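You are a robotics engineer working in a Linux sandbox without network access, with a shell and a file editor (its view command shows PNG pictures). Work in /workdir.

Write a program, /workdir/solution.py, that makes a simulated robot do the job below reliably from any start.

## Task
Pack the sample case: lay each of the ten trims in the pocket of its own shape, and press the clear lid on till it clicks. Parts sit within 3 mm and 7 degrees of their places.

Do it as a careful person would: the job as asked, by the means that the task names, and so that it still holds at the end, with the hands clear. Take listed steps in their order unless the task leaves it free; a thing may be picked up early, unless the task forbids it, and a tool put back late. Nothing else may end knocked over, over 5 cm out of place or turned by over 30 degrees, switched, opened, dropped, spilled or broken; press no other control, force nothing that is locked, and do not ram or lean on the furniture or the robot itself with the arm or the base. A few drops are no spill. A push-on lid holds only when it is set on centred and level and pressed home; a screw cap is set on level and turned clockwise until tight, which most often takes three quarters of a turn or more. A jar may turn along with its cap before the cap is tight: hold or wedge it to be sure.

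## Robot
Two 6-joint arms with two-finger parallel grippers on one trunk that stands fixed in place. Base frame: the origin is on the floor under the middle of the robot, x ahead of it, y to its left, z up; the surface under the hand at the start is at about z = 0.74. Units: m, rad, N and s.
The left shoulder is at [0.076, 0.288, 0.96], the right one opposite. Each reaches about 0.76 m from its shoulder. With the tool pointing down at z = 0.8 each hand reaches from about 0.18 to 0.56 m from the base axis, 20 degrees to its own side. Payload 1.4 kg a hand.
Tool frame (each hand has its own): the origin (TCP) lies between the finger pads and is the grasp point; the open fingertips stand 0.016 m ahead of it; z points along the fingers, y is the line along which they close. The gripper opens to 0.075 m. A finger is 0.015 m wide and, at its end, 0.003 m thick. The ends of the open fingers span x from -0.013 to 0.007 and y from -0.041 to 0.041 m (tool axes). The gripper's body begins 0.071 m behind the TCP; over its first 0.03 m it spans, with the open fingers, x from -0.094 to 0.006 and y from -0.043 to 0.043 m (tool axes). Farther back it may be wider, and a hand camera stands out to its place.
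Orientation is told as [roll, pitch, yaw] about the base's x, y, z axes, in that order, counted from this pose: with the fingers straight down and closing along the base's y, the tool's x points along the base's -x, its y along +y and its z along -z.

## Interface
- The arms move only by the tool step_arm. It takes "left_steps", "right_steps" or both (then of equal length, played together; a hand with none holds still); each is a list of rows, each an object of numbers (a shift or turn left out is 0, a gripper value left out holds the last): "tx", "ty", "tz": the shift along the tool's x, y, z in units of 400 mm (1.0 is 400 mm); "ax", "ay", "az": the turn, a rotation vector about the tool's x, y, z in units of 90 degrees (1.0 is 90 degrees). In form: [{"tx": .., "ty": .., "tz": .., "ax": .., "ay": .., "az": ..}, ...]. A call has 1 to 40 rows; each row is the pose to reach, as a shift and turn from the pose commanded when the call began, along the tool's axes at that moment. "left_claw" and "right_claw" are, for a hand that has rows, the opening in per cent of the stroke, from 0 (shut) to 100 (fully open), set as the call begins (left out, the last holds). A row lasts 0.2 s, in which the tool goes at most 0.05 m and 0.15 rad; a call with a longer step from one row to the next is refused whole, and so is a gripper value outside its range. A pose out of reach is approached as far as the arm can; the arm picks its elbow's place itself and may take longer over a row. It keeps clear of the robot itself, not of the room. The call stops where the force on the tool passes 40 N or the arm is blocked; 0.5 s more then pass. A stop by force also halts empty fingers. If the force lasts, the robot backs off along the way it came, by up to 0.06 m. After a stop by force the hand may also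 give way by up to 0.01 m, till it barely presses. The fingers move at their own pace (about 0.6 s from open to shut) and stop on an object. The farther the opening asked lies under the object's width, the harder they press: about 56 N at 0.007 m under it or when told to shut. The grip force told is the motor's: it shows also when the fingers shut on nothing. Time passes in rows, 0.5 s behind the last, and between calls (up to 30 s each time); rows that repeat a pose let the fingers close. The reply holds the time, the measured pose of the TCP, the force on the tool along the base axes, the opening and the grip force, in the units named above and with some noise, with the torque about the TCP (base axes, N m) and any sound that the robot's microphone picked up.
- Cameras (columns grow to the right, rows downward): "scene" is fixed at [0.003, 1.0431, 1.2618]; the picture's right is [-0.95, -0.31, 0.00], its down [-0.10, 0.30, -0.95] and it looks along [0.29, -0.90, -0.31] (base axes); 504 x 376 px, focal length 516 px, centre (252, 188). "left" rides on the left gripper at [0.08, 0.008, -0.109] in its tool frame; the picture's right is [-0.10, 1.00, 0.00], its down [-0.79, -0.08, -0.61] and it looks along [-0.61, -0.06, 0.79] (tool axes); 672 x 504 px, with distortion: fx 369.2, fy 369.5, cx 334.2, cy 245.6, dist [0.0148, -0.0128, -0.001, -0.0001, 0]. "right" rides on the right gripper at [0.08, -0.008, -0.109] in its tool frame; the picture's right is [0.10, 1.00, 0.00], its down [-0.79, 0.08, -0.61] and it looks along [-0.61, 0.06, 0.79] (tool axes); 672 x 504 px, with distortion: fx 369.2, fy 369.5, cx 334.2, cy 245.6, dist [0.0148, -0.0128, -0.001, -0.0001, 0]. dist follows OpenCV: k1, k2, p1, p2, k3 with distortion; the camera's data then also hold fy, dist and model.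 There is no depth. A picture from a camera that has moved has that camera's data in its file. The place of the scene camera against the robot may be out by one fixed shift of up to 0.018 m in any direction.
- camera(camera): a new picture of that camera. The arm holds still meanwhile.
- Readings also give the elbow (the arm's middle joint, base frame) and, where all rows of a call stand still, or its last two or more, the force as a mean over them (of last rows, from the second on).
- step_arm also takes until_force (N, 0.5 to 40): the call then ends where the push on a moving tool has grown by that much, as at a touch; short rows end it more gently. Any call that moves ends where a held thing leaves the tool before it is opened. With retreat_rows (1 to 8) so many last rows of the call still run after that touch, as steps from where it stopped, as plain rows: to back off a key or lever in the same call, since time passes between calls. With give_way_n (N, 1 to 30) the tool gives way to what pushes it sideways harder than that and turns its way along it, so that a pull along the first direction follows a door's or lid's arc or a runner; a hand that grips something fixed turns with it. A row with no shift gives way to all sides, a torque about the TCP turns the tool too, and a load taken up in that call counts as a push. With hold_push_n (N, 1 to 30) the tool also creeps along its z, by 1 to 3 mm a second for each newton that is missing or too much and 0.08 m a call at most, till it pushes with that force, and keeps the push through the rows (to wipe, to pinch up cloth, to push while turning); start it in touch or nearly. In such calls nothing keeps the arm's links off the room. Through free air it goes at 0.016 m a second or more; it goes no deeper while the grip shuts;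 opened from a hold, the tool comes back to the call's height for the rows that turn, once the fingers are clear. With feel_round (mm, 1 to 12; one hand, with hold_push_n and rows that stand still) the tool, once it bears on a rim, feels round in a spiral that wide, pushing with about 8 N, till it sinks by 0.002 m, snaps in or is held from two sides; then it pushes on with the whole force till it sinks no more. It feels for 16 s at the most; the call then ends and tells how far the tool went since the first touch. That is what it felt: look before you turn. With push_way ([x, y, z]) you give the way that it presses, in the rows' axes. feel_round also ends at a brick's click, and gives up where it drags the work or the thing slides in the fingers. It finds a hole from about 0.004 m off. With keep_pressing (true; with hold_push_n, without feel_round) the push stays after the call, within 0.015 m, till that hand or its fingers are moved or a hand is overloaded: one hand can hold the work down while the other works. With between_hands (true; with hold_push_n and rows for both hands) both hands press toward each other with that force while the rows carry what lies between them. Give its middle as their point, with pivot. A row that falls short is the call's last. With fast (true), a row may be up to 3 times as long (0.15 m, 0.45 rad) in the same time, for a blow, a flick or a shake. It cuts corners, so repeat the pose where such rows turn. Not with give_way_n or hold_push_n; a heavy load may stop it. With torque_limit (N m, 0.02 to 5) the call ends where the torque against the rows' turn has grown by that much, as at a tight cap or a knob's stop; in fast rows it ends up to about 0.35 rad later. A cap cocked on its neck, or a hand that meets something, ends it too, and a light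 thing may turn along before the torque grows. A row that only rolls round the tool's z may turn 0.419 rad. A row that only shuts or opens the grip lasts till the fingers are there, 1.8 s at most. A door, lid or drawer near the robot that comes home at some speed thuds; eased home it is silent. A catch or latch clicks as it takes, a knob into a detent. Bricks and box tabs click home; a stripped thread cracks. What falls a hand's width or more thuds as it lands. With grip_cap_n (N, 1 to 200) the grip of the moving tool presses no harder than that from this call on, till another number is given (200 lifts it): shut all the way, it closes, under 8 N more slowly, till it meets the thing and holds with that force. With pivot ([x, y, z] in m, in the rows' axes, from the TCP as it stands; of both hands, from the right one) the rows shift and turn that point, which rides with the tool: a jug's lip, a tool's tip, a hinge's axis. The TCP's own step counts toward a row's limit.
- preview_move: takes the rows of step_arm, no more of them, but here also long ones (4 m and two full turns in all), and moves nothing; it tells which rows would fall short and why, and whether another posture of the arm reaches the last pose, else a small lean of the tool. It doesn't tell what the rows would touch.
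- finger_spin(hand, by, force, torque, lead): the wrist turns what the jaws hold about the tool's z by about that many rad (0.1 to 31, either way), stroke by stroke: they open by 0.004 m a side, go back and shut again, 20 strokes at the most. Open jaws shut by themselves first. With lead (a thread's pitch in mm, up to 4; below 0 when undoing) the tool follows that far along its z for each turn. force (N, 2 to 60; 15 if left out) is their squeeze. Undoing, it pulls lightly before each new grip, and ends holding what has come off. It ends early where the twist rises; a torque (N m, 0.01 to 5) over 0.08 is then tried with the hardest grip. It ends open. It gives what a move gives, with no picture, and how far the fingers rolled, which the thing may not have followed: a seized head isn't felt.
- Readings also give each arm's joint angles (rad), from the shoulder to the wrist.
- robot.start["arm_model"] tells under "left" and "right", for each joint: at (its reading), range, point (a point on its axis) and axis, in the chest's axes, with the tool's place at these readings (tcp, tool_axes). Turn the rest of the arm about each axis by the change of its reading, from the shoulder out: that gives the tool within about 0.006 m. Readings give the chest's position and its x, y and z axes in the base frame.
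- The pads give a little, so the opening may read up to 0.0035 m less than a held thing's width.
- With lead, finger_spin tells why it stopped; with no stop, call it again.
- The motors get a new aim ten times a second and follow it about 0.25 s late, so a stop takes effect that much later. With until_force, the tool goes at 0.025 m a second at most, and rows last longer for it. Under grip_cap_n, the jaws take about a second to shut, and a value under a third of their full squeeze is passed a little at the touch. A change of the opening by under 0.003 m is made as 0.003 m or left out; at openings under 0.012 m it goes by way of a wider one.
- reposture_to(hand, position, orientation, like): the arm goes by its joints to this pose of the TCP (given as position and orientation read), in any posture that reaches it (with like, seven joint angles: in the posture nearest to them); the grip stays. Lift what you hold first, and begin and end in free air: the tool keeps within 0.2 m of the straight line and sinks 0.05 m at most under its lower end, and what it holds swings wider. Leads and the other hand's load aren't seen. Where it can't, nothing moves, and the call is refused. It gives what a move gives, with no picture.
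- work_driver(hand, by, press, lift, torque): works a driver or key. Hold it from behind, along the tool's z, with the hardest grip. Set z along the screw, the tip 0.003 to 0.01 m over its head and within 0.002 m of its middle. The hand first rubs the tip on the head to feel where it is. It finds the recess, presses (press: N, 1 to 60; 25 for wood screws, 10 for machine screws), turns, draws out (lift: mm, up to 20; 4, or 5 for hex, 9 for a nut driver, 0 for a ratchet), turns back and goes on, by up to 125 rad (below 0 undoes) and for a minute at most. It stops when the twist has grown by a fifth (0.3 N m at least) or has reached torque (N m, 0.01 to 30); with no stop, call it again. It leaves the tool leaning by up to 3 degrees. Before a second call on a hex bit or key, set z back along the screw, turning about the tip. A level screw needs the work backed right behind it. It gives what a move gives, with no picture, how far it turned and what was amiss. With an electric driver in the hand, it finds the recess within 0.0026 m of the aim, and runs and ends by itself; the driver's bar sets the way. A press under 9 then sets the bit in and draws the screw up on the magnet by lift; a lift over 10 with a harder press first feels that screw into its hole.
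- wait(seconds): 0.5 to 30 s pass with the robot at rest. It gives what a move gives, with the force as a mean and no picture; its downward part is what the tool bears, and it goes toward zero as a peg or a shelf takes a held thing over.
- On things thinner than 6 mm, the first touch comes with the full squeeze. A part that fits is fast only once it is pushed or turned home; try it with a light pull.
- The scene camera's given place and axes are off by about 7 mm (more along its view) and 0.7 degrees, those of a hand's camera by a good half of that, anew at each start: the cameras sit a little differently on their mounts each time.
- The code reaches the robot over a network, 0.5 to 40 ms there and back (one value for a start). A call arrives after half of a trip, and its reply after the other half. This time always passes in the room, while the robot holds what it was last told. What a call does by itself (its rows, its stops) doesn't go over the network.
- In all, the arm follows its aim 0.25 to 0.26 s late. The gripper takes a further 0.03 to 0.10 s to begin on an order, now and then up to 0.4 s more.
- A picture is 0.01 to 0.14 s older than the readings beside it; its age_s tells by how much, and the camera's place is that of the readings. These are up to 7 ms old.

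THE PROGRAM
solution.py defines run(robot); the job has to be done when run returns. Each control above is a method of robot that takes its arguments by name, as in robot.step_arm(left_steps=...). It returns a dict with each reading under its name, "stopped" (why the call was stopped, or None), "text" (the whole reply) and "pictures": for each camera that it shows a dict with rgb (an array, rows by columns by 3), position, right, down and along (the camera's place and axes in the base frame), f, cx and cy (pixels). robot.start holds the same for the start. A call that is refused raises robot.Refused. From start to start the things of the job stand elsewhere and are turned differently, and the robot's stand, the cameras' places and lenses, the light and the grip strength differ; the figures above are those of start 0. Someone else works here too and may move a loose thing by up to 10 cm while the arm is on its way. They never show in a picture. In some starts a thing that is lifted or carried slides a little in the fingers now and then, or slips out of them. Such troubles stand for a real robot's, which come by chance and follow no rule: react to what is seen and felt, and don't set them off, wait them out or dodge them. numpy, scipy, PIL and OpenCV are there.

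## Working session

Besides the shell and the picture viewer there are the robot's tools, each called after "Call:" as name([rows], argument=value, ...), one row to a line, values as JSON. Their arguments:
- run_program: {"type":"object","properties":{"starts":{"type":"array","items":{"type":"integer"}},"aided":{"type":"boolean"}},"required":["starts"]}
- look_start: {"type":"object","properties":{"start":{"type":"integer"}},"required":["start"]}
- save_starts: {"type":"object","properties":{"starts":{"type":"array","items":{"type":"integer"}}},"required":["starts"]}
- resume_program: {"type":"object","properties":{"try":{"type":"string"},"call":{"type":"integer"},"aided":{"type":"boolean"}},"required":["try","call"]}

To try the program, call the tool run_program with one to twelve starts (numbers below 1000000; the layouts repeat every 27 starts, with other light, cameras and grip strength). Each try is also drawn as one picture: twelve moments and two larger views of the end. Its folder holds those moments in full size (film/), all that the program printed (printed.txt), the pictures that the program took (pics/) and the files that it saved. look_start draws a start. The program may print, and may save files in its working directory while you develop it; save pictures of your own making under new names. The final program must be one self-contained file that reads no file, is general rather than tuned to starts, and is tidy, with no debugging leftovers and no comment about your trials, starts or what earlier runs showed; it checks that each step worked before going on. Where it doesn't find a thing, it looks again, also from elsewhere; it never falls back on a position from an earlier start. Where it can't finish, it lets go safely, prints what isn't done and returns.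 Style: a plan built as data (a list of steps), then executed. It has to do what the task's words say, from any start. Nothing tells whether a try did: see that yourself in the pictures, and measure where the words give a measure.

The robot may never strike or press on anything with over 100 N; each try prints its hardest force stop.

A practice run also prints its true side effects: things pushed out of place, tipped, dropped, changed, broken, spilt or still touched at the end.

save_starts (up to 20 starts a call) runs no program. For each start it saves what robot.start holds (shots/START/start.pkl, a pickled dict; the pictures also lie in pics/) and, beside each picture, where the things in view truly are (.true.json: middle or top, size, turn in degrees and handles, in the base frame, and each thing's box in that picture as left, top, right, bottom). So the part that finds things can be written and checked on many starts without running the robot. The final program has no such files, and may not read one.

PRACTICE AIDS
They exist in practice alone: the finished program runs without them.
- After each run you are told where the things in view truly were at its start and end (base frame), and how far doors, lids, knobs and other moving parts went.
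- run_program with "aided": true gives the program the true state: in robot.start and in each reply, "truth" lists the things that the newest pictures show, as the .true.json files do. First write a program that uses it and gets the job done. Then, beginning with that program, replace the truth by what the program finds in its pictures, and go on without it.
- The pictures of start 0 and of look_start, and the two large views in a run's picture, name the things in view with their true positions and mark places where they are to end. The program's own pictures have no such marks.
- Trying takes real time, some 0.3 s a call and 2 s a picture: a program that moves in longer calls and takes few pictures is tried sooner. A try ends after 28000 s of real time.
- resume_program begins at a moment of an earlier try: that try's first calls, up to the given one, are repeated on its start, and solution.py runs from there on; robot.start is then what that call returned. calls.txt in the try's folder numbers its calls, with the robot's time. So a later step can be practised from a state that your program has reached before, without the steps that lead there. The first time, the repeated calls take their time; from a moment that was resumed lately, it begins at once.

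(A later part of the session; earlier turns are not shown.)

```bash
cd /workdir && cp -r src src_042 && cat src/job.py
```

```text
# -------------------------------------------------------------------- the job

# Where the left hand looks from to survey the table: x, y, yaw and lean; the right hand mirrors it.
SURVEY = [(0.24, 0.40, 0.0, 0.0), (0.36, 0.38, 0.0, 0.05), (0.47, 0.36, 0.0, 0.2), (0.46, 0.28, 0.1, 0.45),
          (0.50, 0.10, 0.0, 0.45), (0.44, 0.10, 0.0, 0.15), (0.32, 0.10, 0.0, 0.0), (0.22, 0.08, 0.0, 0.0)]
# How far a thing is expected to be from where it was thought: along and about its x, y and z.
LYING, ASKEW = (0.004, 0.004, 0.001, 0.01, 0.01, 0.15), (0.004, 0.004, 0.003, 0.12, 0.12, 0.15)
HELD, CASE_NEAR = (0.002, 0.001, 0.001, 0.02, 0.03, 0.03), (0.004, 0.004, 0.0015, 0.006, 0.006, 0.02)


class Changed(Setback):
    """A thing is not where it was, through no fault of the move."""


class Hidden(Setback):
    """A picture cannot show a thing."""


class Stuck(Setback):
    """There is no way on for now."""


def viewpoint(target, yaw, lean, distance):
    """The tool pose from which the hand's camera sees a point well clear of the fingers."""
    R = tool_pose(0, 0, 0, yaw, lean)
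    return shift(*(target - apply(R, np.array([0.08, 0, -0.109]) + distance * np.array([-0.39, 0, 0.92])))) @ R


def nearest_turn(part, found, place):
    """Of the poses that leave a part looking the same, the one most like a given one."""
    if len(part.shape.turns) > 2:
        return found @ pose(rz(yaw_of(inv(found) @ place)))
    return min((found @ pose(rz(math.radians(turn))) for turn in part.shape.turns), key=lambda T: apart(T, place, 1.0))


def off_seat(part, found):
    """Shift and turn of a part, given in the case's frame, from its seat."""
    return untwist(inv(nearest_turn(part, part.seats[0], found)) @ found)


def is_seated(part, found):
    off = off_seat(part, found)
    return np.hypot(*off[:2]) < 0.0028 and off[2] < 0.002 and np.hypot(*off[3:5]) < 0.07 and abs(off[5]) < 0.11


def parallax(views, point):
    """The widest angle, about, between the lines of sight of some pictures to a point."""
    sights = [(view.camera[:3, 3] - point) / np.linalg.norm(view.camera[:3, 3] - point) for view in views]
    return max((np.linalg.norm(a - b) for a, b in itertools.combinations(sights, 2)), default=0.0)


def in_frame(view, frame):
    """A copy of a view with its camera's pose given in another frame."""
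    view = copy.copy(view)
    view.camera = inv(frame) @ view.camera
    return view


class Job:
    def __init__(self, robot):
        self.arms = {side: Arm(robot, side) for side in SIDE}
        self.bench = Bench()
        self.busy = set(self.arms.values())
        self.last_seen = {}
        self.failed = {part: [] for part in TRIMS + [LID]}
        self.troubled = set()       # the parts with which a move has gone wrong
        self.put_off = collections.Counter()        # how often the fingers could not get at a trim
        self.alarms = set()
        self.case_lost = False
        self.moves = 0

    # ---- moving about

    def heights(self):
        terrain = Terrain(self.bench) if self.bench.corners else None

        def heights(P):
            plinth = (PLINTH[1] - TABLE + 0.005) * (P[:, 0] < PLINTH[0] + 0.025)
            return np.maximum(terrain.heights(P)[:, 3] if terrain else 0.11, plinth)

        return heights

    def park(self, arms):
        for arm in self.busy & set(arms):
            travel(arm, PARK * (SIDE[arm.side], 1, 1, 1, 1, 1), self.heights(), rest=0)
            self.busy.discard(arm)
            arm.synced = False

    def go(self, arm, q, load=NO_LOAD, opening=None):
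        self.park(self.busy - {arm})
        self.busy.add(arm)
        if not arm.synced and arm.tool[2, 3] > TABLE + 0.07:
            arm.sync()
        travel(arm, q, self.heights(), load, opening)
        if not arm.synced:
            arm.sync()

    def back_off(self):
        """Lets go of whatever is still held and lifts the hands clear."""
        for arm in self.busy:
            if arm.holding:
                arm.play([arm.aimed_joints], arm.width + 0.009)
            rise = TABLE + 0.09 - arm.tool[2, 3]
            if rise > 0:
                lift(arm, rise)

    def viewpoints(self, arm, target, count, distances):
        """Postures, as unlike each other as can be, from which an arm's camera sees a point."""
        heights, options = self.heights(), []
        for turn, lean, distance in itertools.product(np.linspace(-1.7, 1.7, 7), (-0.15, 0.15, 0.45), distances):
            tool = viewpoint(target, bearing(arm, target) + turn, lean, distance)
            q, P = can_reach(arm, tool, FULL_OPEN, 0.15), apply(tool, hand_surface(FULL_OPEN))
            past_plinth = (tool @ arm.eye)[0, 3] > PLINTH[0] - 0.02
            if q is not None and past_plinth and np.all(P[:, 2] > TABLE + heights(P) + 0.015):
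                options.append(q)
        chosen, weights = [arm.joints], (2, 2, 2, 1, 1.5, 0.7)
        for _ in range(min(count, len(options))):
            chosen.append(max(options, key=lambda q: min(np.linalg.norm((q - other) * weights) for other in chosen)))
        return sorted(chosen[1:], key=lambda q: q[5])

    def views_from(self, arm, postures):
        """Pictures from those of the postures that the arm gets to."""
        for q in postures:
            try:
                self.go(arm, q, opening=FULL_OPEN)
            except Setback:
                dbg('NO VIEW', sys.exc_info()[1])
                self.back_off()
                continue
            yield arm.look()

    def views_of(self, target, count, distances=(0.25, 0.32)):
        """Pictures of a point, from the nearer arm first."""
        for arm in sorted(self.arms.values(), key=lambda arm: -SIDE[arm.side] * target[1]):
            yield from self.views_from(arm, self.viewpoints(arm, target, count, distances))

    def sweep(self, arm):
        """Pictures of an arm's side of the table."""
        sign = SIDE[arm.side]
        return self.views_from(arm, [inverse(arm.side, tool_pose(x, y * sign, 0.92, yaw * sign, lean))
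                                     for x, y, yaw, lean in SURVEY])

    # ---- looking

    def survey(self):
        """Looks over the table with each hand, and learns the arms' errors from the pictures of the case."""
        calibration, views, showing = Calibration(self.arms), {}, {}

        def shows_case(view, centre, half):
            fit = search_case(view, centre, half, {})
            if fit.share > 0.75 and fit.count > 450:
                calibration.add_case(view, fit.place)
                return True
            return False

        for arm in self.arms.values():
            views[arm] = list(self.sweep(arm))
            if not views[arm]:
                raise Setback("an arm does not move")
            arm.eye = fit_fingers(views[arm], arm.mount, arm.width)[0]
            showing[arm] = [view for view in views[arm] if shows_case(arm.place_view(view), (0.38, 0.04), (0.22, 0.3))]
        if not calibration.places:
            raise Setback("the case was not seen")
        for arm in reversed(self.arms.values()):
            for view in self.views_from(arm, self.viewpoints(arm, calibration.case[:3, 3], 5, (0.25, 0.32))):
                views[arm].append(view)
                if shows_case(view, calibration.case[:2, 3], (0.12, 0.12)):
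                    showing[arm].append(view)
        if min(map(len, showing.values())) < 3:
            raise Setback("the case was not seen often enough")
        for arm in self.arms.values():
            arm.white = insert_tint([arm.place_view(view) for view in showing[arm][-4:]], calibration.case)
        dbg('calibrated', len(calibration.sightings), round(calibration.solve()), len(calibration.places), [np.round(a.errors * 1e3) for a in self.arms.values()])
        self.bench.case = calibration.case
        views = [arm.place_view(view) for arm in views for view in views[arm]]
        self.find(TRIMS + [LID], views)
        self.bench.carve(views)
        self.bench.corners = self.bench.blocks()
        keep('bench', relief=self.bench.relief, upright=self.bench.upright, case=self.bench.case, loose={p.name: T for p, T in self.bench.loose.items()}, arms={s: (a.errors, a.eye, a.white) for s, a in self.arms.items()})

    def leeway(self, part, place):
        """How freely a part at a place may be fitted: on the case it need not lie flat."""
        return ASKEW if self.bench.on_case(apply(place, part.rim)) and place[2, 3] > TABLE + 0.003 else LYING

    def tops(self, view, part):
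        """Where the part's top would be for each patch of its colour, on the table, the case or the lid."""
        bench, eye, tops = self.bench, view.camera[:3, 3], []
        for spot in colour_spots(view, part, 4):
            on_case, on_lid = (toward(eye, spot[None], TABLE + level + part.height)[0] for level in (0.019, LID.TOP))
            if bench.on_case(on_case, 0.06 if part is LID else 0.005):
                tops.append((on_case, ASKEW))
            if part is not LID and LID in bench.loose and np.all(
                    np.abs(apply(inv(bench.loose[LID]), on_lid)[:2]) < LID.HALF):
                tops.append((on_lid, LYING))
            if not bench.on_case(spot):
                tops.append((spot, LYING))
        return tops

    def find(self, parts, views):
        """Searches pictures for parts. The surest sightings are taken first, and no two may share a place."""
        leads = [(np.linalg.norm(top - view.camera[:3, 3]), view, part, top, sigma)
                 for view, part in itertools.product(views, parts) for top, sigma in self.tops(view, part)]
        sightings, sure = [], set()
        for distance, view, part, top, sigma in sorted(leads, key=lambda lead: lead[0]):
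            if part not in sure:
                fit = search_part(view, part, top, sigma)
                score = fit.score * min(1.0, fit.cover / (0.5 if part is LID else 0.85))
                if score > 0.76:
                    sightings.append((score - 0.3 * distance - 0.06 * (sigma is ASKEW), part, fit.place))
                if score > 0.9 and sigma is LYING:
                    sure.add(part)
        found = set()
        for score, part, place in sorted(sightings, key=lambda sighting: -sighting[0]):
            gaps = [np.linalg.norm((place - other)[:3, 3] * (1, 1, 1.5)) for thing, other in self.bench.places().items()
                    if LID not in (thing, part) and thing is not part]
            if part not in found and all(gap > 0.012 for gap in gaps):
                found.add(part)
                self.bench.loose[part] = place
                dbg('found', part.name, score, place[:3, 3], round(math.degrees(yaw_of(place))), tilt_of(place))
        return found

    def find_in_pocket(self, part, view):
        """Tries a trim's own pocket, where a pale one does not stand out by its colour."""
        fit = fit_turned([view], part, self.bench.case @ part.seats[0], ASKEW, feet=False)
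        found = fit.score > 0.8 and fit.cover > 0.85
        if found:
            self.bench.loose[part] = fit.place
            dbg('found in pocket', part.name, fit.score, np.round(off_seat(part, inv(self.bench.case) @ fit.place) * 1e3, 1))
        return found

    def lose(self, part, place):
        self.bench.loose.pop(part, None)
        self.bench.packed.pop(part, None)
        self.last_seen[part] = place

    def missing(self):
        """The parts that have been seen, but not where they are now, with the places where they were last."""
        return {part: place for part, place in self.last_seen.items() if part not in self.bench.places()}

    def locate(self, part):
        """Looks for a part where it was last, then in the case, then all over the table."""
        spots = [self.last_seen[part][:3, 3]] if part in self.last_seen else []
        near = [itertools.islice(self.views_of(spot, 3), 3) for spot in spots + [self.bench.case[:3, 3]]]
        for view in itertools.chain(*near, *map(self.sweep, self.arms.values())):
            if self.find_in_pocket(part, view) or self.find([part], [view]):
                self.make_sure(part)
                if part in self.bench.places():
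                    return
        self.last_seen.pop(part, None)
        raise Stuck(f"the {part.name} was not found")

    def make_sure(self, part):
        """One picture does not tell how a trim lies on the case, so it is looked at from more sides."""
        if part is not LID and part in self.bench.loose and self.leeway(part, self.bench.loose[part]) is ASKEW:
            self.examine([part])

    def locate_case(self):
        for view in itertools.chain(self.views_of(self.bench.case[:3, 3], 3), *map(self.sweep, self.arms.values())):
            with contextlib.suppress(Changed):
                return self.refit_case(view)
        raise Stuck("the case was not found")

    def refit_case(self, view, held=()):
        """The case's pose as this picture shows it; it is searched for if it is not where it was."""
        bench = self.bench
        trims = {part: place for part, place in {**self.missing(), **bench.loose}.items() if part is not LID}
        view = masked(view, {**trims, **dict(held)}.items())
        fit = fit_case(view, bench.case, bench.packed, CASE_NEAR)
        dbg('  case', round(fit.share, 2), fit.count, np.round(untwist(inv(bench.case) @ fit.place) * 1e3, 1))
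        if fit.share < 0.55 or fit.count < 90:
            fit = search_case(view, bench.case[:2, 3], (0.13, 0.13), bench.packed)
            dbg('  case searched', round(fit.share, 2), fit.count, np.round(untwist(inv(bench.case) @ fit.place) * 1e3, 1))
            if fit.share < 0.8 or fit.count < 150:
                self.case_lost = True
                raise Changed("the case is not where it was")
        bench.case, self.case_lost = levelled(fit.place, TABLE + INSERT_TOP), False
        return fit.place

    def refit(self, view, part, place):
        """A loose part's pose as this picture shows it."""
        if part is not LID and in_view(view, part, place) < 0.3:
            raise Hidden(f"the {part.name} is hidden")
        sigma = self.leeway(part, place)
        close = (*sigma[:5], min(sigma[5], sigma[0] / part.radius))
        fit = fit_turned([view], part, place, close, span=0.006, feet=sigma is LYING)
        if fit.share < 0.8:
            other = search_part(view, part, apply(place, (0, 0, part.height)), sigma)
            fit = other if other.share > fit.share + 0.05 and other.count > fit.count else fit
        dbg('  refit', part.name, round(fit.share, 2), round(fit.score, 2), round(fit.cover, 2), np.round(untwist(inv(place) @ fit.place) * 1e3, 1))
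        keep('refit', part=part.name, seen=inv(view.camera) @ fit.place, share=fit.share, side=view.posture.side, camera=view.camera, width=view.width)
        if fit.share < 0.6 or fit.cover < 0.25:
            if self.behind_lid(view, part, place) or fit.share > 0.4 and apart(fit.place, place, part.radius) < 0.003:
                raise Hidden(f"the {part.name} is partly hidden")
< truncated lines 295-352 >
...owing = {part: [] for part in parts}
        middle = apply(bench.case, np.mean([guess[:3, 3] for guess in guesses.values()], 0))
        for view in self.views_of(middle, 4, (0.19, 0.24)):
            with contextlib.suppress(Changed):
                view = in_frame(view, self.refit_case(view))
                for part in parts:
                    if in_view(view, part, guesses[part]) > 0.95:
                        showing[part].append(view)
            if all(parallax(showing[part], guesses[part][:3, 3]) > 0.45 for part in parts):
                break
        for part in parts:
            if showing[part]:
                self.judge(part, showing[part], guesses[part])
            elif self.case_lost:
                raise Changed("the case is not where it was")

    # ---- handling

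    def approach(self, part, hold, opening):
        """Brings the hand just over a part, looking on the way; gives the landing and the part's place."""
        arm, place = hold.arm, self.bench.loose[part]
        landing = Landing(arm, place @ hold.tool, part.CLEAR, self.heights())
        fingers = apply(hold.tool, hand_surface(opening)[:2 * len(FINGER_SURFACE)])
        hover = shift(z=0.01 + part.height - fingers[:, 2].min())

        def look():
            view = arm.look()
            seen = self.refit(view, part, place)
            if apart(seen, place, part.radius) > 0.012:
                raise Changed(f"the {part.name} has moved")
            self.watch(view, part)
            return seen

        tool = place @ hold.tool
        above = can_reach(arm, backed(tool), opening)
        self.go(arm, raised(arm, landing.joints(tool), 0.075) if above is None else above, opening=opening)
        place = look()
        for slack in (0.005, 0.005, 0.006, 0.007, 0.008):
            if np.linalg.norm(landing.go(hover @ place @ hold.tool)) < slack:
                with contextlib.suppress(Hidden):
                    place = look()
                return landing, place
        raise Setback(f"the hand does not get over the {part.name}")

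    def drag(self, part, move):
        arm, way = move.hold.arm, move.way
        landing, place = self.approach(part, move.hold, 0.04)
        arm.play([arm.aimed_joints], 0.0)
        landing.go(place @ move.hold.tool)
        self.lose(part, shift(*way) @ place)
        landing.pull(place @ move.hold.tool, way, 3.5)
        arm.play([arm.aimed_joints] * 2, FULL_OPEN)
        if not self.find([part], [arm.look()]):
            self.locate(part)
        dbg('  dragged', (self.bench.loose[part] - place)[:3, 3] if part in self.bench.loose else None, way)
        if (self.bench.places()[part] - place)[:3, 3] @ way < 0.3 * way @ way:
            raise Setback(f"the {part.name} did not follow the fingertips")

    def take(self, part, hold, spare):
        """Grips a part, up to `spare` lower than planned, and lifts it a little; gives its pose in the tool's frame."""
        arm, grip = hold.arm, hold.grip
        landing, place = self.approach(part, hold, grip.opening)
        for slack in (1.0, 1.2, 1.5, 1.8, 2.0, 2.0, 2.0):
            miss = landing.go(place @ hold.tool)
            if -0.0011 * slack - spare < miss[2] < 0.0011 * slack and np.hypot(*miss[:2]) < 0.0024 * slack:
                break
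        else:
            raise Setback(f"the hand does not get down to the {part.name}")
        held = inv(arm.tool) @ place
        held[1, 3] -= apply(held, grip.middle)[1]
        held = held @ hold.tool @ inv(hold.settled)
        self.lose(part, place)
        arm.play([arm.aimed_joints], 0.0)
        dbg('  gripped', arm.width, grip.width, arm.reply[arm.side + '_grasp_force'])
        if not -(0.0065 if grip.firm else 0.012) < arm.width - grip.width < 0.005:
            arm.play([arm.aimed_joints], grip.opening)
            raise Setback(f"the {part.name} was not gripped")
        lift(arm, 0.03)
        return held

    def over(self, part, arm, held, target, extra=0.0):
        """Carries a part to above a place; gives the landing, which keeps so much higher than usual till the last."""
        tool = target @ inv(held)
        landing = Landing(arm, tool, part.CLEAR + extra, self.heights())
        self.go(arm, raised(arm, landing.joints(tool), 0.04 + landing.clear), apply(held, part.rim))
        return landing

    def let_go(self, arm):
        """Opens the fingers and lifts them off; gives a picture from there."""
        arm.play([arm.aimed_joints], arm.width + 0.009)
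        lift(arm, 0.045)
        return arm.look()

    def lower(self, part, hold, held, place, extra=0.0):
        """Brings the held part down onto the table; gives the landing, the tool's pose, and the part's in the hand."""
        arm = hold.arm
        landing = self.over(part, arm, held, place, extra)
        with contextlib.suppress(Setback):
            held = self.refit_held(arm.look(), arm, part, held)[0]
        tool = place @ inv(held)
        if pose_cost(arm, shift(z=0.002) @ tool, arm.width, Terrain(self.bench)) == math.inf or arm.solve(tool) is None:
            tool = place @ hold.settled
            tool = shift(z=max(0.0, place[2, 3] - apply(tool @ held, part.rim)[:, 2].min())) @ tool
        landing.go(shift(z=0.012 + extra) @ tool)
        landing.go(shift(z=-0.001) @ tool, learn=False)
        return landing, tool, held

    def set_down(self, part, hold, held, place):
        _, tool, held = self.lower(part, hold, held, place)
        self.lose(part, place)
        self.refit(self.let_go(hold.arm), part, levelled(tool @ held, place[2, 3]))

    def lay_aside(self, part, hold, held, origin):
        """Lays the held part down where it suits, or else back where it came from."""
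        move = self.planner(part).put_back(hold, hold.arm.tool @ held)
        self.set_down(part, hold, held, move.place if move else origin)

    def rake(self, move, held, origin):
        """Sets the held lid over a trim, pulls both nearer, and lays the lid aside."""
        loose, trim = self.bench.loose, move.catch
        landing, tool, held = self.lower(LID, move.hold, held, move.place, trim.height)
        loose[trim] = shift(*move.way * (1 - 0.01 / np.linalg.norm(move.way))) @ loose[trim]
        try:
            landing.pull(tool, move.way, 2.0)
            self.lay_aside(LID, move.hold, held, origin)
        finally:
            self.lose(trim, loose[trim])

    def seat(self, part, arm, gripped, seat):
        """Lowers the held part into its seat, till a picture shows that it is in; gives the landing."""
        def sight(low=False):
            nonlocal gripped, target
            view, case = arm.look(), self.bench.case
            held, slid = self.refit_held(view, arm, part, gripped)
            gripped, place = held if slid else gripped, view.camera @ inv(arm.eye) @ held
            if not (low and part is LID):
                target = self.refit_case(view, [(part, place)]) @ seat
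            if apart(self.bench.case, case, 0.1) > 0.015:
                raise Changed("the case has moved")
            tool = target @ inv(held)
            if pose_cost(arm, shift(z=0.005) @ tool, arm.width, Terrain(self.bench)) == math.inf:
                raise Setback(f"the {part.name} cannot be seated as it is held")
            return tool, inv(target) @ place, apply(inv(held), hand_surface(arm.width))[:, 2].min()

        target = self.bench.case @ seat
        landing = self.over(part, arm, gripped, target)
        tool, off, tips = sight()
        nudge = np.zeros(3)
        for attempt in range(6):
            landing.go(shift(z=part.CLEAR) @ tool)
            tool, off, tips = sight()
            depth = 0.001 if part is LID else max(POCKET_DEPTH - tips, 0.0) - 0.0005
            landing.go(shift(*nudge + depth * UP) @ tool, learn=False)
            tool, off, tips = sight(low=True)
            slack = CASE.pockets.depth(apply(seat @ off, part.rim)).min() / 1000
            dbg('  over seat', np.round(untwist(off) * 1e3, 1), 'tips', round(tips * 1e3, 1), 'slack', float(slack * 1e3))
            keep('over', part=part.name, off=off, tips=tips, slack=slack)
            if part is LID:
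                if off[2, 3] < 0.005 and np.hypot(*off[:2, 3]) < 0.003:
                    return landing
            elif off[2, 3] < 0.003 and slack > -0.001 or slack > 0.0003 and (off[2, 3] < depth + 0.003 or attempt > 1):
                return landing
            aside = (self.bench.case @ seat)[:3, :2] @ off[:2, 3]
            nudge = np.clip(nudge - 0.6 * aside, -0.0025, 0.0025)
        raise Setback(f"the {part.name} does not go into its seat")

    def deliver(self, part, move, held):
        arm, bench = move.hold.arm, self.bench
        arm.clicked = False
        landing = self.seat(part, arm, held, move.seat)
        if part is LID:
            landing.press(34)
        bench.packed[part] = move.seat
        view = self.let_go(arm)
        if part is LID:
            if not arm.clicked:
                self.lose(LID, bench.case)
                raise Setback("the lid did not click")
            return
        self.judge(part, [in_frame(view, self.refit_case(view))], move.seat)

    def carry_out(self, move):
        """Makes one move. Where it fails, what is still held is laid on the table."""
        hold, part = move.hold, move.hold.part
        origin = self.bench.loose[part]
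        dbg('MOVE', part.name, hold.arm.side, round(math.degrees(hold.lean)), 'drag' if hold.grip is None else (round(math.degrees(hold.grip.turn)), 'firm' if hold.grip.firm else 'loose', 'rake' if move.catch else 'relay' if move.seat is None else 'direct'), move.cost)
        held = None
        self.moves += 1
        try:
            if hold.grip is None:
                self.drag(part, move)
                return
            held = self.take(part, hold, 0.002 if move.seat is None else 0.0)
            if move.catch:
                self.rake(move, held, origin)
            elif move.seat is None:
                self.set_down(part, hold, held, move.place)
            else:
                self.deliver(part, move, held)
        except Setback as setback:
            dbg('SETBACK', setback)
            if not isinstance(setback, Changed) or part in self.troubled:
                self.failed[part].append(hold)
            self.troubled.add(part)
            if held is not None and hold.arm.holding:
                self.lay_aside(part, hold, held, origin)
            elif part not in self.bench.places():
                self.last_seen[part] = levelled(hold.arm.tool, TABLE)
            raise

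    # ---- the steps

    def planner(self, part, bench=None):
        return Planner(bench or self.bench, self.arms.values(), part, self.failed[part])

    def lid_move(self, trim):
        """A move of the lid that helps with a trim: out of the way if that is enough, else to rake the trim in."""
        bench = self.bench.narrowed()
        if is_safe(self.planner(trim, bench.without(LID)).next_move(bench.loose[trim])):
            return self.planner(LID).make_room(bench.loose[LID])
        if reach_to(bench.loose[trim]) > 0.6:
            return RakePlanner(bench, self.arms.values(), trim, self.failed[LID]).next_move(bench.loose[LID])
        return None

    def choose(self, part):
        """The next move toward packing a part. A trim that the fingers cannot get at is first put off, since others
        may be in the way; then the lid helps; and failing that, it is dragged even if it may topple."""
        bench, place = self.bench, self.bench.loose[part]
        move = self.planner(part).next_move(place) or self.planner(part, bench.narrowed()).next_move(place)
        if is_safe(move) or part is LID:
            return move
        self.put_off[part] += 1
        if self.put_off[part] == 1:
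            return None
        return self.put_off[part] < 8 and LID in bench.loose and self.lid_move(part) or move

    def pack(self, part):
        """Brings a part into its seat, by as many moves as that takes."""
        bench = self.bench
        for _ in range(12):
            if self.case_lost:
                self.locate_case()
            for other in [other for other in self.missing() if other is not part]:
                with contextlib.suppress(Stuck):
                    self.locate(other)
            self.make_sure(part)
            if part not in bench.places():
                self.locate(part)
            if part in bench.packed:
                return
            move = self.choose(part)
            if not move:
                self.lose(part, bench.loose[part])
                raise Stuck(f"the {part.name} cannot be reached yet")
            self.carry_out(move)
        if part not in bench.packed:
            raise Stuck(f"the {part.name} took too many moves")

    def inspect(self):
        """Looks at all the packed trims once more, unless the lid may lie over them."""
        bench = self.bench
        if bench.packed and not (LID in self.missing()
                                 or LID in bench.loose and self.leeway(LID, bench.loose[LID]) is ASKEW):
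            self.examine(list(bench.packed))

    def close(self):
        if any(trim not in self.bench.packed for trim in TRIMS):
            raise Stuck("not every trim is in its pocket")
        self.pack(LID)


# ------------------------------------------------------------------- the plan


@dataclass
class Step:
    title: str
    action: object      # does the step, or raises a Setback
    tries: int = 4


def make_plan(job):
    """The steps that are still to do, as far as they can be told from what is known."""
    bench = job.bench
    if not bench.corners:
        return [Step("survey the table", job.survey, 2)]
    left = [trim for trim in TRIMS if trim not in bench.packed]
    left.sort(key=lambda trim: reach_to(bench.loose[trim]) if trim in bench.loose else 0.0)
    return [*(Step(f"lay the {trim.name} in its pocket", functools.partial(job.pack, trim)) for trim in left),
            Step("check the pockets", job.inspect),
            Step("press the lid on", job.close, 1)]


def execute(job, plan):
    for step in plan:
        for _ in range(step.tries):
            try:
                step.action()
                break
            except Setback as setback:
                print(f"{step.title}: {setback}")
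                dbg('FAILED', step.title, setback)
                with contextlib.suppress(Setback):
                    job.back_off()
                if isinstance(setback, Stuck):
                    break


def run(robot):
    job = Job(robot)
    moves = []
    while LID not in job.bench.packed and len(moves) < 10 and moves.count(job.moves) < 3:
        moves.append(job.moves)
        execute(job, make_plan(job))
    with contextlib.suppress(Setback):
        job.park(job.arms.values())
    undone = [part.name for part in TRIMS + [LID] if part not in job.bench.packed]
    print("not done: " + ", ".join(undone) if undone else "the case is packed and closed")
```

```bash
cd /workdir && sed -n 290,356p src/job.py
```

```text
        dbg('  refit', part.name, round(fit.share, 2), round(fit.score, 2), round(fit.cover, 2), np.round(untwist(inv(place) @ fit.place) * 1e3, 1))
        keep('refit', part=part.name, seen=inv(view.camera) @ fit.place, share=fit.share, side=view.posture.side, camera=view.camera, width=view.width)
        if fit.share < 0.6 or fit.cover < 0.25:
            if self.behind_lid(view, part, place) or fit.share > 0.4 and apart(fit.place, place, part.radius) < 0.003:
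                raise Hidden(f"the {part.name} is partly hidden")
            self.lose(part, place)
            self.find([part], [view])
            raise Changed(f"the {part.name} is not where it was")
        self.bench.loose[part] = nearest_turn(part, fit.place, place)
        return self.bench.loose[part]

    def behind_lid(self, view, part, place):
        """Whether the lid, which mirrors when seen at a slant, is in the way to a trim on the table."""
        lid = self.bench.loose.get(LID)
        return (part is not LID and lid is not None and place[2, 3] < TABLE + 0.003
                and in_view(masked(view, [(LID, lid)], 0), part, place) < 0.8 * in_view(view, part, place))

    def watch(self, view, part):
        """Notices if something that lies near a part has been moved."""
        for other, place in list(self.bench.loose.items()):
            near = apart(place, self.bench.loose[part], 0.0) < 0.13 + other.radius
            if near and other is not part and (part, other) not in self.alarms:
                fit = fit_part([view], other, place, self.leeway(other, place), span=0.006)
                if fit.share < 0.6 and fit.cover > (0.2 if other is LID else 0.9):
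                    self.alarms.add((part, other))
                    self.lose(other, place)
                    raise Changed(f"the {other.name} is not where it was")

    def refit_held(self, view, arm, part, held):
        """The held part's pose in the tool's frame as this picture shows it, and whether it has slid."""
        tool = view.camera @ inv(arm.eye)
        place = tool @ held
        fit = fit_part([view], part, place, HELD, turn=yaw_of(inv(held)))
        dbg('  held', round(fit.share, 2), round(fit.score, 2), round(fit.cover, 2), np.round(untwist(inv(place) @ fit.place) * 1e3, 1))
        slid = fit.share < 0.7 or apart(nearest_turn(part, fit.place, place), place, part.radius / 2) > 0.0025
        if slid:
            fits = [fit_part([view], part, fit.place, ASKEW, span=0.006),
                    search_part(view, part, apply(place, (0, 0, part.height)), ASKEW)]
            other = max(fits, key=lambda other: other.share + 0.05 * (other is fits[0]))
            slid = other.share > fit.share + 0.05
            fit = other if slid else fit
            dbg('  held again', slid, round(other.share, 2), round(other.cover, 2), np.round(untwist(inv(place) @ other.place) * 1e3, 1))
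        keep('held', part=part.name, seen=inv(view.camera) @ fit.place, share=fit.share, side=view.posture.side, camera=view.camera, width=view.width, prior=held)
        if fit.share < 0.5:
            raise Setback(f"the {part.name} is not as it should be in the hand")
        return nearest_turn(part, inv(tool) @ fit.place, held), slid

    def judge(self, part, views, guess):
        """Notes how a trim lies, from pictures and a guess that are given in the case's frame."""
        fit = fit_turned(views, part, guess, ASKEW, feet=False)
        dbg('  seated', part.name, len(views), round(fit.share, 2), round(fit.score, 2), round(fit.cover, 2), np.round(off_seat(part, fit.place) * 1e3, 1), is_seated(part, fit.place))
        keep('seated', part=part.name, seen=inv(views[0].camera) @ fit.place, share=fit.share, side=views[0].posture.side, camera=self.bench.case @ views[0].camera, width=views[0].width, case=self.bench.case, off=off_seat(part, fit.place), views=len(views))
        self.lose(part, self.bench.case @ guess)
        if fit.score > 0.6 and is_seated(part, fit.place):
            self.bench.packed[part] = levelled(fit.place, -POCKET_DEPTH)
        elif fit.score > 0.6:
            self.bench.loose[part] = self.bench.case @ fit.place

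    def examine(self, parts):
        """Looks at trims on the case till each has been seen from well apart, and notes how they lie."""
        bench = self.bench
        guesses = {part: inv(bench.case) @ bench.places()[part] for part in parts}
        showing = {part: [] for part in parts}
        middle = apply(bench.case, np.mean([guess[:3, 3] for guess in guesses.values()], 0))
        for view in self.views_of(middle, 4, (0.19, 0.24)):
            with contextlib.suppress(Changed):
                view = in_frame(view, self.refit_case(view))
```

```bash
cd /workdir && cat src/view.py src/find.py
```

```text
# ------------------------------------------------------------------ pictures

TINT_AXES = np.array([[1 / 3, 1, 0], [1 / 3, -1, -1], [1 / 3, 0, 1]], np.float32)
BRIGHTEST = math.log(255 + 4)


@functools.lru_cache(4)
def layers(pixels, shape):
    """A picture's colours, brightness and tint. They take much memory, so only the last few are kept."""
    rgb = np.frombuffer(pixels, np.uint8).reshape(*shape, 3).astype(np.float32)
    return rgb, rgb.mean(2), np.log(cv2.GaussianBlur(rgb, (0, 0), 0.7) + 4) @ TINT_AXES


class View:
    """One picture of a hand camera. Poses named `seen` are in the camera's frame."""
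    rgb, grey, tint = (property(lambda self, i=i: layers(self.pixels, self.clear.shape)[i]) for i in range(3))

    def __init__(self, picture):
        rgb = np.asarray(picture["rgb"], np.uint8)
        self.pixels = rgb.tobytes()
        self.focal = np.array([picture["f"], picture.get("fy", picture["f"])])
        self.centre = np.array([picture["cx"], picture["cy"]])
        self.dist = np.array(picture.get("dist", np.zeros(5)), float)
        self.clear = np.ones(rgb.shape[:2], np.uint8)

    def exposed(self, tint):
        """How a tint, given against the insert's, shows in full light, where it may be overexposed."""
        return np.minimum((self.white + tint) @ np.linalg.inv(TINT_AXES), BRIGHTEST) @ TINT_AXES - self.white

    def project(self, P):
        xy = np.clip(P[..., :2] / np.maximum(P[..., 2:], 1e-3), -1.6, 1.6)
        x, y = xy[..., 0], xy[..., 1]
        k1, k2, p1, p2, k3 = self.dist
        r = x * x + y * y
        gain = 1 + r * (k1 + r * (k2 + r * k3))
        bent = np.stack([x * gain + 2 * p1 * x * y + p2 * (r + 2 * x * x),
                         y * gain + p1 * (r + 2 * y * y) + 2 * p2 * x * y], -1)
        return np.where(P[..., 2:] > 0.01, bent * self.focal + self.centre, -1000.0)

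    def fill(self, mask, P, value, grow=0):
        """Paints a polygon, given in the camera's frame, into a mask."""
        if np.all(P[:, 2] > 0.011):
            polygon = [np.round(self.project(P) * 16).astype(np.int32)]
            cv2.fillPoly(mask, polygon, value, shift=4)
            if grow:
                cv2.polylines(mask, polygon, True, value, 2 * grow, shift=4)

    def fill_hull(self, mask, P, value, grow=0):
        P = P[P[:, 2] > 0.011]
        if len(P) > 2:
            order = cv2.convexHull(self.project(P).astype(np.float32), returnPoints=False)[:, 0]
            self.fill(mask, P[order], value, grow)


def sample(image, uv, how=cv2.INTER_LINEAR):
    uv = np.asarray(uv, np.float32)
    shape = uv.shape[:-1]
    count = int(np.prod(shape))
    if count == 0:
        return np.zeros(shape + image.shape[2:], image.dtype)
    padded = np.zeros((-(-count // 1024) * 1024, 2), np.float32)
    padded[:count] = uv.reshape(-1, 2)
    out = cv2.remap(image, padded.reshape(-1, 1024, 2), None, how)
    return out.reshape((-1,) + image.shape[2:])[:count].reshape(shape + image.shape[2:])


def spaced(line, step, closed=True):
    """Evenly spaced points along a polyline, and its direction at each."""
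    line = np.asarray(line, float)
    if closed:
        line = np.r_[line, line[:1]]
    run = np.r_[0, np.cumsum(np.linalg.norm(np.diff(line, axis=0), axis=1))]
    n = max(2, int(run[-1] / step))
    at = (np.arange(n) + 0.5) * run[-1] / n

    def along(s):
        return np.stack([np.interp(s, run, column) for column in line.T], 1)

    way = along(at + step / 4) - along(at - step / 4)
    return along(at), way / np.linalg.norm(way, axis=1, keepdims=True)


def level_edges(outline, z, step, flip=False):
    """Edge samples (point, direction) of an outline in mm at height z. Seen from
    above, the side to the right of the direction is the outside unless flipped."""
    points, way = spaced(outline[::-1] if flip else outline, step)
    return np.c_[points / 1000, np.full(len(points), z), way, np.zeros(len(points))]


def edge_frames(view, seen, edges):
    """Pixel and unit normal (to the right of the direction) of each sample, and
    how far it moves along that normal for a shift and turn of the model."""
    P = apply(seen, edges[:, :3])
    uv = view.project(P)
    way = view.project(P + 1e-4 * edges[:, 3:6] @ seen[:3, :3].T) - uv
    way /= np.linalg.norm(way, axis=1, keepdims=True) + 1e-12
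    normal = np.c_[-way[:, 1], way[:, 0]]
    scaled = normal * view.focal / P[:, 2:]
    pull = np.c_[scaled, -(scaled * P[:, :2]).sum(1) / P[:, 2]] @ seen[:3, :3]
    return uv, normal, np.c_[pull, np.cross(edges[:, :3], pull)]


def find_edges(view, uv, normal, reach, signed):
    """Offsets along the normal to the three strongest edges, their strengths, and whether they
    could be looked for. A signed edge must grow brighter along the normal."""
    steps = np.arange(-reach - 1, reach + 1.01, 0.5)
    line = uv[:, None] + steps[:, None] * normal[:, None]
    aside = np.c_[normal[:, 1], -normal[:, 0]][:, None] * 0.7
    profile = sum(sample(view.grey if signed else view.rgb, line + k * aside, cv2.INTER_CUBIC) for k in (-1, 0, 1)) / 3
    clear = sample(view.clear, line, cv2.INTER_NEAREST) > 0
    slope = profile[:, 2:] - profile[:, :-2]
    if not signed:
        slope = np.sqrt((slope ** 2).mean(2))
    left, mid, right = slope[:, :-2], slope[:, 1:-1], slope[:, 2:]
    strength = np.where((mid >= left) & (mid > right) & clear[:, :-4] & clear[:, 4:], mid, 0)
    offset = steps[2:-2] + 0.25 * np.clip((left - right) / np.minimum(left - 2 * mid + right, -1e-6), -1, 1)
    best = np.argsort(-strength, 1)[:, :3]
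    visible = clear[:, np.abs(steps) < 2.1].all(1)
    return np.take_along_axis(offset, best, 1), np.take_along_axis(strength, best, 1) * visible[:, None], visible


@dataclass
class Fit:
    place: np.ndarray
    share: float = 0.0      # of the visible samples, those that lie on an edge
    count: int = 0          # samples that lie on an edge
    cover: float = 0.0      # of all samples, those that are visible
    closeness: float = 0.0  # like the share, but less for each sample that is a little off
    score: float = 0.0      # for parts: edges and colour in one number, up to 1


EDGE_NOISE, EDGE_SWELL = 1.8, 0.3       # pixels: of one sample, and by which blur moves all edges outward
TRIALS = np.r_[np.zeros((1, 7)), np.random.default_rng(0).normal(size=(39, 7))]


def fit_edges(views, place, edges_at, reaches, sigma, prior=None, signed=False, faint=3.0, turn=0.0):
    """Moves a model onto the edges of one or more pictures, trying many first steps while the reach is long.
    `sigma` holds it to the prior pose, along and about the model's own axes turned by `turn`."""
    prior = place if prior is None else prior
    axes = np.eye(7)
    axes[:6, :6] = np.kron(np.eye(2), rz(turn))
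    hold = axes @ np.diag(1 / np.square((*sigma, EDGE_SWELL))) @ axes.T
    fit = Fit(place)
    for reach in reaches:
        sights = []
        for view in views:
            seen = inv(view.camera) @ place
            uv, normal, slopes = edge_frames(view, seen, edges_at(seen))
            sights.append((np.c_[slopes, np.ones(len(uv))], *find_edges(view, uv, normal, reach, signed)))
        J, offset, strength, visible = map(np.concatenate, zip(*sights))
        found = strength[:, 0] > faint
        if found.sum() < 8:
            return Fit(place, cover=visible.mean())
        J, offset, strength = J[found], offset[found], strength[found]
        trust = (strength > faint) * np.minimum(1, strength / (3 * faint))
        away, rows = np.r_[untwist(inv(prior) @ place), 0], np.arange(len(J))
        products = (J[:, :, None] * J[:, None]).reshape(-1, 49)
        spread = np.linalg.cholesky(np.linalg.inv(hold + J.T @ J / len(J) / (0.25 * reach) ** 2))
        steps = TRIALS[:None if reach > 2 else 1] @ spread.T
        fine = max(0.5, 0.1 * reach)
        for scale in np.geomspace(max(0.25 * reach, 0.8), fine, 5):
            merit = trust * np.exp(-0.5 * ((offset - (steps @ J.T)[..., None]) / scale) ** 2)
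            weight, target = merit.max(2) / EDGE_NOISE ** 2, offset[rows, merit.argmax(2)]
            information = (weight @ products).reshape(-1, 7, 7) + hold
            steps = np.linalg.solve(information, ((weight * target) @ J - hold @ away)[..., None])[..., 0]
        worth = weight.sum(1) * fine ** 2 - 0.5 * np.sum((steps + away) @ hold * (steps + away), 1)
        step = steps[worth.argmax()]
        place = place @ twist(step)
        miss = np.where(trust > 0, np.abs(offset - (J @ step)[:, None]), np.inf).min(1)
        count, closeness = int(np.sum(miss < 0.6)), np.sum(1 / (1 + (miss / 0.4) ** 2))
        fit = Fit(place, count / visible.sum(), count, visible.mean(), closeness / visible.sum())
    return fit

# ------------------------------------------------------------------- finding


def rectified(view, points, image):
    """The picture's values at some points, and which of them it shows."""
    P = apply(inv(view.camera), points)
    uv = view.project(P)
    shown = (sample(view.clear, uv, cv2.INTER_NEAREST) > 0) & (np.hypot(P[..., 0], P[..., 1]) < 1.3 * P[..., 2])
    return sample(image, uv), shown


def local_contrast(image, shown, fine, coarse):
    shown = shown.astype(np.float32)

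    def mean(size):
        return cv2.GaussianBlur(image * shown, (0, 0), size) / (cv2.GaussianBlur(shown, (0, 0), size) + 1e-3)

    return (mean(fine) - mean(coarse)) * shown


def fit_fingers(views, mount, width):
    """The camera's true place on the hand, from the fingers' outline in a set of pictures."""
    view = copy.copy(views[0])
    view.pixels = np.round(sum(other.rgb for other in views) / len(views)).astype(np.uint8).tobytes()
    view.clear, view.camera = np.ones_like(view.clear), mount
    edges = finger_edges(width)
    fit = fit_edges([view], np.eye(4), lambda _: edges, (24, 12, 6, 3, 2, 1.5), (0.005,) * 3 + (0.008,) * 3,
                    signed=True, faint=2.0)
    return inv(fit.place) @ mount, fit


def masked(view, things, block=-1):
    """A copy of a view that is blind where one block of these parts, each with its place, stands."""
    view = copy.copy(view)
    view.clear = view.clear.copy()
    for part, place in things:
        view.fill_hull(view.clear, apply(inv(view.camera) @ place, block_corners(part.blocks[block])), 0, 2)
    return view


def reaches(view, place, span):
    """How far to look for edges, in pixels and round by round, for a thing that may be off by a span."""
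    first = float(np.clip(span * view.focal[0] / max((inv(view.camera) @ place)[2, 3], 0.05), 4, 16))
    return first, 0.5 * first, 2, 1.5


def fit_case(view, place, packed, sigma=(0.03,) * 3 + (0.08,) * 3):
    """Fits the case from a rough place, leaving out what the packed trims hide."""
    fit = Fit(place)
    for rounds in np.split(np.array(reaches(view, place, 0.007)), 2):
        shown = masked(view, [(part, fit.place @ seat) for part, seat in packed.items()])
        fit = fit_edges([shown], fit.place, CASE.edges, rounds, sigma, place, signed=True, faint=4.0)
    return fit


def search_case(view, centre, half, packed, cell=0.003):
    """Best fit of the case among the places where its pattern of pockets matches the picture."""
    image = np.log(cv2.GaussianBlur(view.grey, (0, 0), 1) + 10)
    tile = grid((0, 0, 0), (0.145, 0.145), cell)
    matches = []
    for rise in (-0.02, 0.0, 0.02):
        points = grid((*centre, TABLE + INSERT_TOP + rise), np.add(half, 0.145), cell)
        contrast = np.clip(local_contrast(*rectified(view, points, image), 0.7, 3), -0.25, 0.25)
        for yaw in np.radians(np.arange(0, 360, 6)):
            local = tile @ rz(yaw)
            within = (np.abs(local[..., 0]) < 0.13) & (np.abs(local[..., 1]) < 0.067)
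            pattern = local_contrast(CASE.brightness(local).astype(np.float32), within, 0.8, 3)
            _, score, _, (u, v) = cv2.minMaxLoc(cv2.matchTemplate(contrast, pattern, cv2.TM_CCORR))
            matches.append((score, flat(*points[v + len(tile) // 2, u + len(tile) // 2], yaw)))
    matches.sort(key=lambda match: -match[0])
    places = [place for _, place in matches[:3]]
    places.append(places[0] @ pose(rz(math.pi)))
    return max((fit_case(view, place, packed) for place in places), key=lambda fit: fit.count)


def median_tint(views, points, white=False):
    samples = []
    for view in views:
        tint, shown = rectified(view, points, view.tint)
        samples.append(tint[shown] - (view.white if white else 0))
    return np.median(np.vstack(samples), 0)


def insert_tint(views, case):
    """The insert's tint in some pictures. Where it is overexposed, the grey prints in the pockets tell it."""
    points = grid((0, 0, 0), (0.12, 0.06), 0.002).reshape(-1, 3)
    white = median_tint(views, apply(case, points[CASE.bright.depth(points) > 2]))
    if np.max(white @ np.linalg.inv(TINT_AXES)) < BRIGHTEST - 0.03:
        return white
    prints = points[(CASE.pockets.depth(points) > 3) & (CASE.spots.depth(points) < -1.5)] - UP * PRINT_DEPTH
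    return median_tint(views, apply(case, prints)) - np.array(PRINT_TINT, np.float32)


def likeness(view, tint, part):
    """From 0 to 1: how well tints in a picture agree with a part's, lit or shaded."""
    own = np.array(part.shape.tint)
    shaded, lit = (tint_match(tint - view.white, colour.astype(np.float32)) for colour in (own, view.exposed(own)))
    return np.maximum(shaded, lit)


def tint_match(tint, colour):
    away = tint - colour
    hue = colour[1:] - (-0.04, 0.08)
    strength = float(np.linalg.norm(hue))
    hue /= strength
    along, across = away[..., 1:] @ hue, away[..., 1:] @ (-hue[1], hue[0])
    light = np.maximum(away[..., 0] - 0.25, 0) + np.maximum(-away[..., 0] - 0.35 - 0.6 * strength, 0)
    return np.exp(-0.5 * ((along / (0.08 + 0.3 * strength)) ** 2 + (across / (0.07 + 0.12 * strength)) ** 2
                          + (light / 0.2) ** 2)).astype(np.float32)


def colour_spots(view, part, count):
    """Points level with the part's top where a patch of its colour and size shows."""
    points = grid((0.48, 0, TABLE + part.height), (0.39, 0.57), 0.003)
    tint, shown = rectified(view, points, view.tint)
    size = np.abs(part.shape.outline).max(0).mean() / 3
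    score = local_contrast(likeness(view, tint, part), shown, 0.6 * size, 1.5 * size)
    peaks = np.argwhere((score == cv2.dilate(score, np.ones((9, 9)))) & (score > 0.04))
    return [points[tuple(peak)].copy() for peak in sorted(peaks, key=lambda peak: -score[tuple(peak)])[:count]]


def match_outline(view, part, centre, count):
    """The likeliest places of a part whose top is near a point, by its silhouette."""
    half = round(np.linalg.norm(part.shape.outline, axis=1).max()) + 12
    points = grid(centre, (half + 16) / 1000, 0.001)
    tint, shown = rectified(view, points, view.tint)
    image = (likeness(view, tint, part) - 0.35) * shown
    _, foot, top = part.blocks[-1]
    sight = view.camera[:3, 3] - centre
    wall = np.clip(np.round(1000 * (top - foot) * sight[:2] / (sight[2] + top - foot)), -40, 40).astype(int)
    sweep = cv2.line(np.zeros((81, 81), np.uint8), (40, 40), (40 - wall).tolist(), 1)
    tile, matches = grid((0, 0, 0), half / 1000, 0.001), []
    for yaw in np.radians(np.arange(0, 360 / len(part.shape.turns), 7.5)):
        face = (part.stencil.depth(tile @ rz(yaw)) > 0).astype(np.uint8)
        body = cv2.dilate(face, sweep)
        pattern = np.where(body, 0.5 + 0.5 * face, -1.0 * cv2.dilate(body, np.ones((7, 7))))
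        _, score, _, (u, v) = cv2.minMaxLoc(cv2.matchTemplate(image.astype(np.float32), pattern.astype(np.float32),
                                                              cv2.TM_CCORR))
        matches.append((score, flat(*points[v + half, u + half] - (0, 0, top), yaw)))
    peaks = [match for i, match in enumerate(matches)
             if match[0] >= max(matches[i - 1][0], matches[(i + 1) % len(matches)][0])]
    return [place for _, place in sorted(peaks, key=lambda match: -match[0])[:count]]


def colour_match(view, part, place):
    tint, shown = rectified(view, apply(place, part.face), view.tint)
    return np.mean(likeness(view, tint[shown], part)) if shown.any() else 0.0


def fit_part(views, part, place, sigma, span=0.004, feet=True, turn=0.0):
    """Fits a part from a rough place to one or more pictures."""
    edges_at = functools.partial(part.edges, feet=feet)
    fit = fit_edges(views, place, edges_at, reaches(views[0], place, span), sigma, turn=turn)
    fit.score = fit.share * min(1.0, max(colour_match(view, part, fit.place) for view in views) / 0.6)
    return fit


def fit_turned(views, part, place, sigma, **options):
    """Like fit_part, but it also tries the turns in which the part looks nearly the same."""
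    fit = fit_part(views, part, place, sigma, **options)
    turns = [flat(*part.centre, math.radians(turn)) @ shift(*-part.centre) for turn in part.shape.alike]
    others = [fit_part(views, part, fit.place @ turn, sigma, **options) for turn in turns if fit.share > 0.5]
    return max([fit] + others, key=lambda other: other.closeness + 0.02 * (other is fit))


def in_view(view, part, place):
    """The share of a part's top that a picture would show."""
    return rectified(view, apply(place, part.face), view.clear)[1].mean()


def search_part(view, part, top, sigma):
    """The best fit of a part whose top is near a point."""
    fit = max((fit_part([view], part, place, sigma) for place in match_outline(view, part, top, 3)),
              key=lambda fit: fit.score)
    return fit_turned([view], part, fit.place, sigma) if part.shape.alike else fit
```

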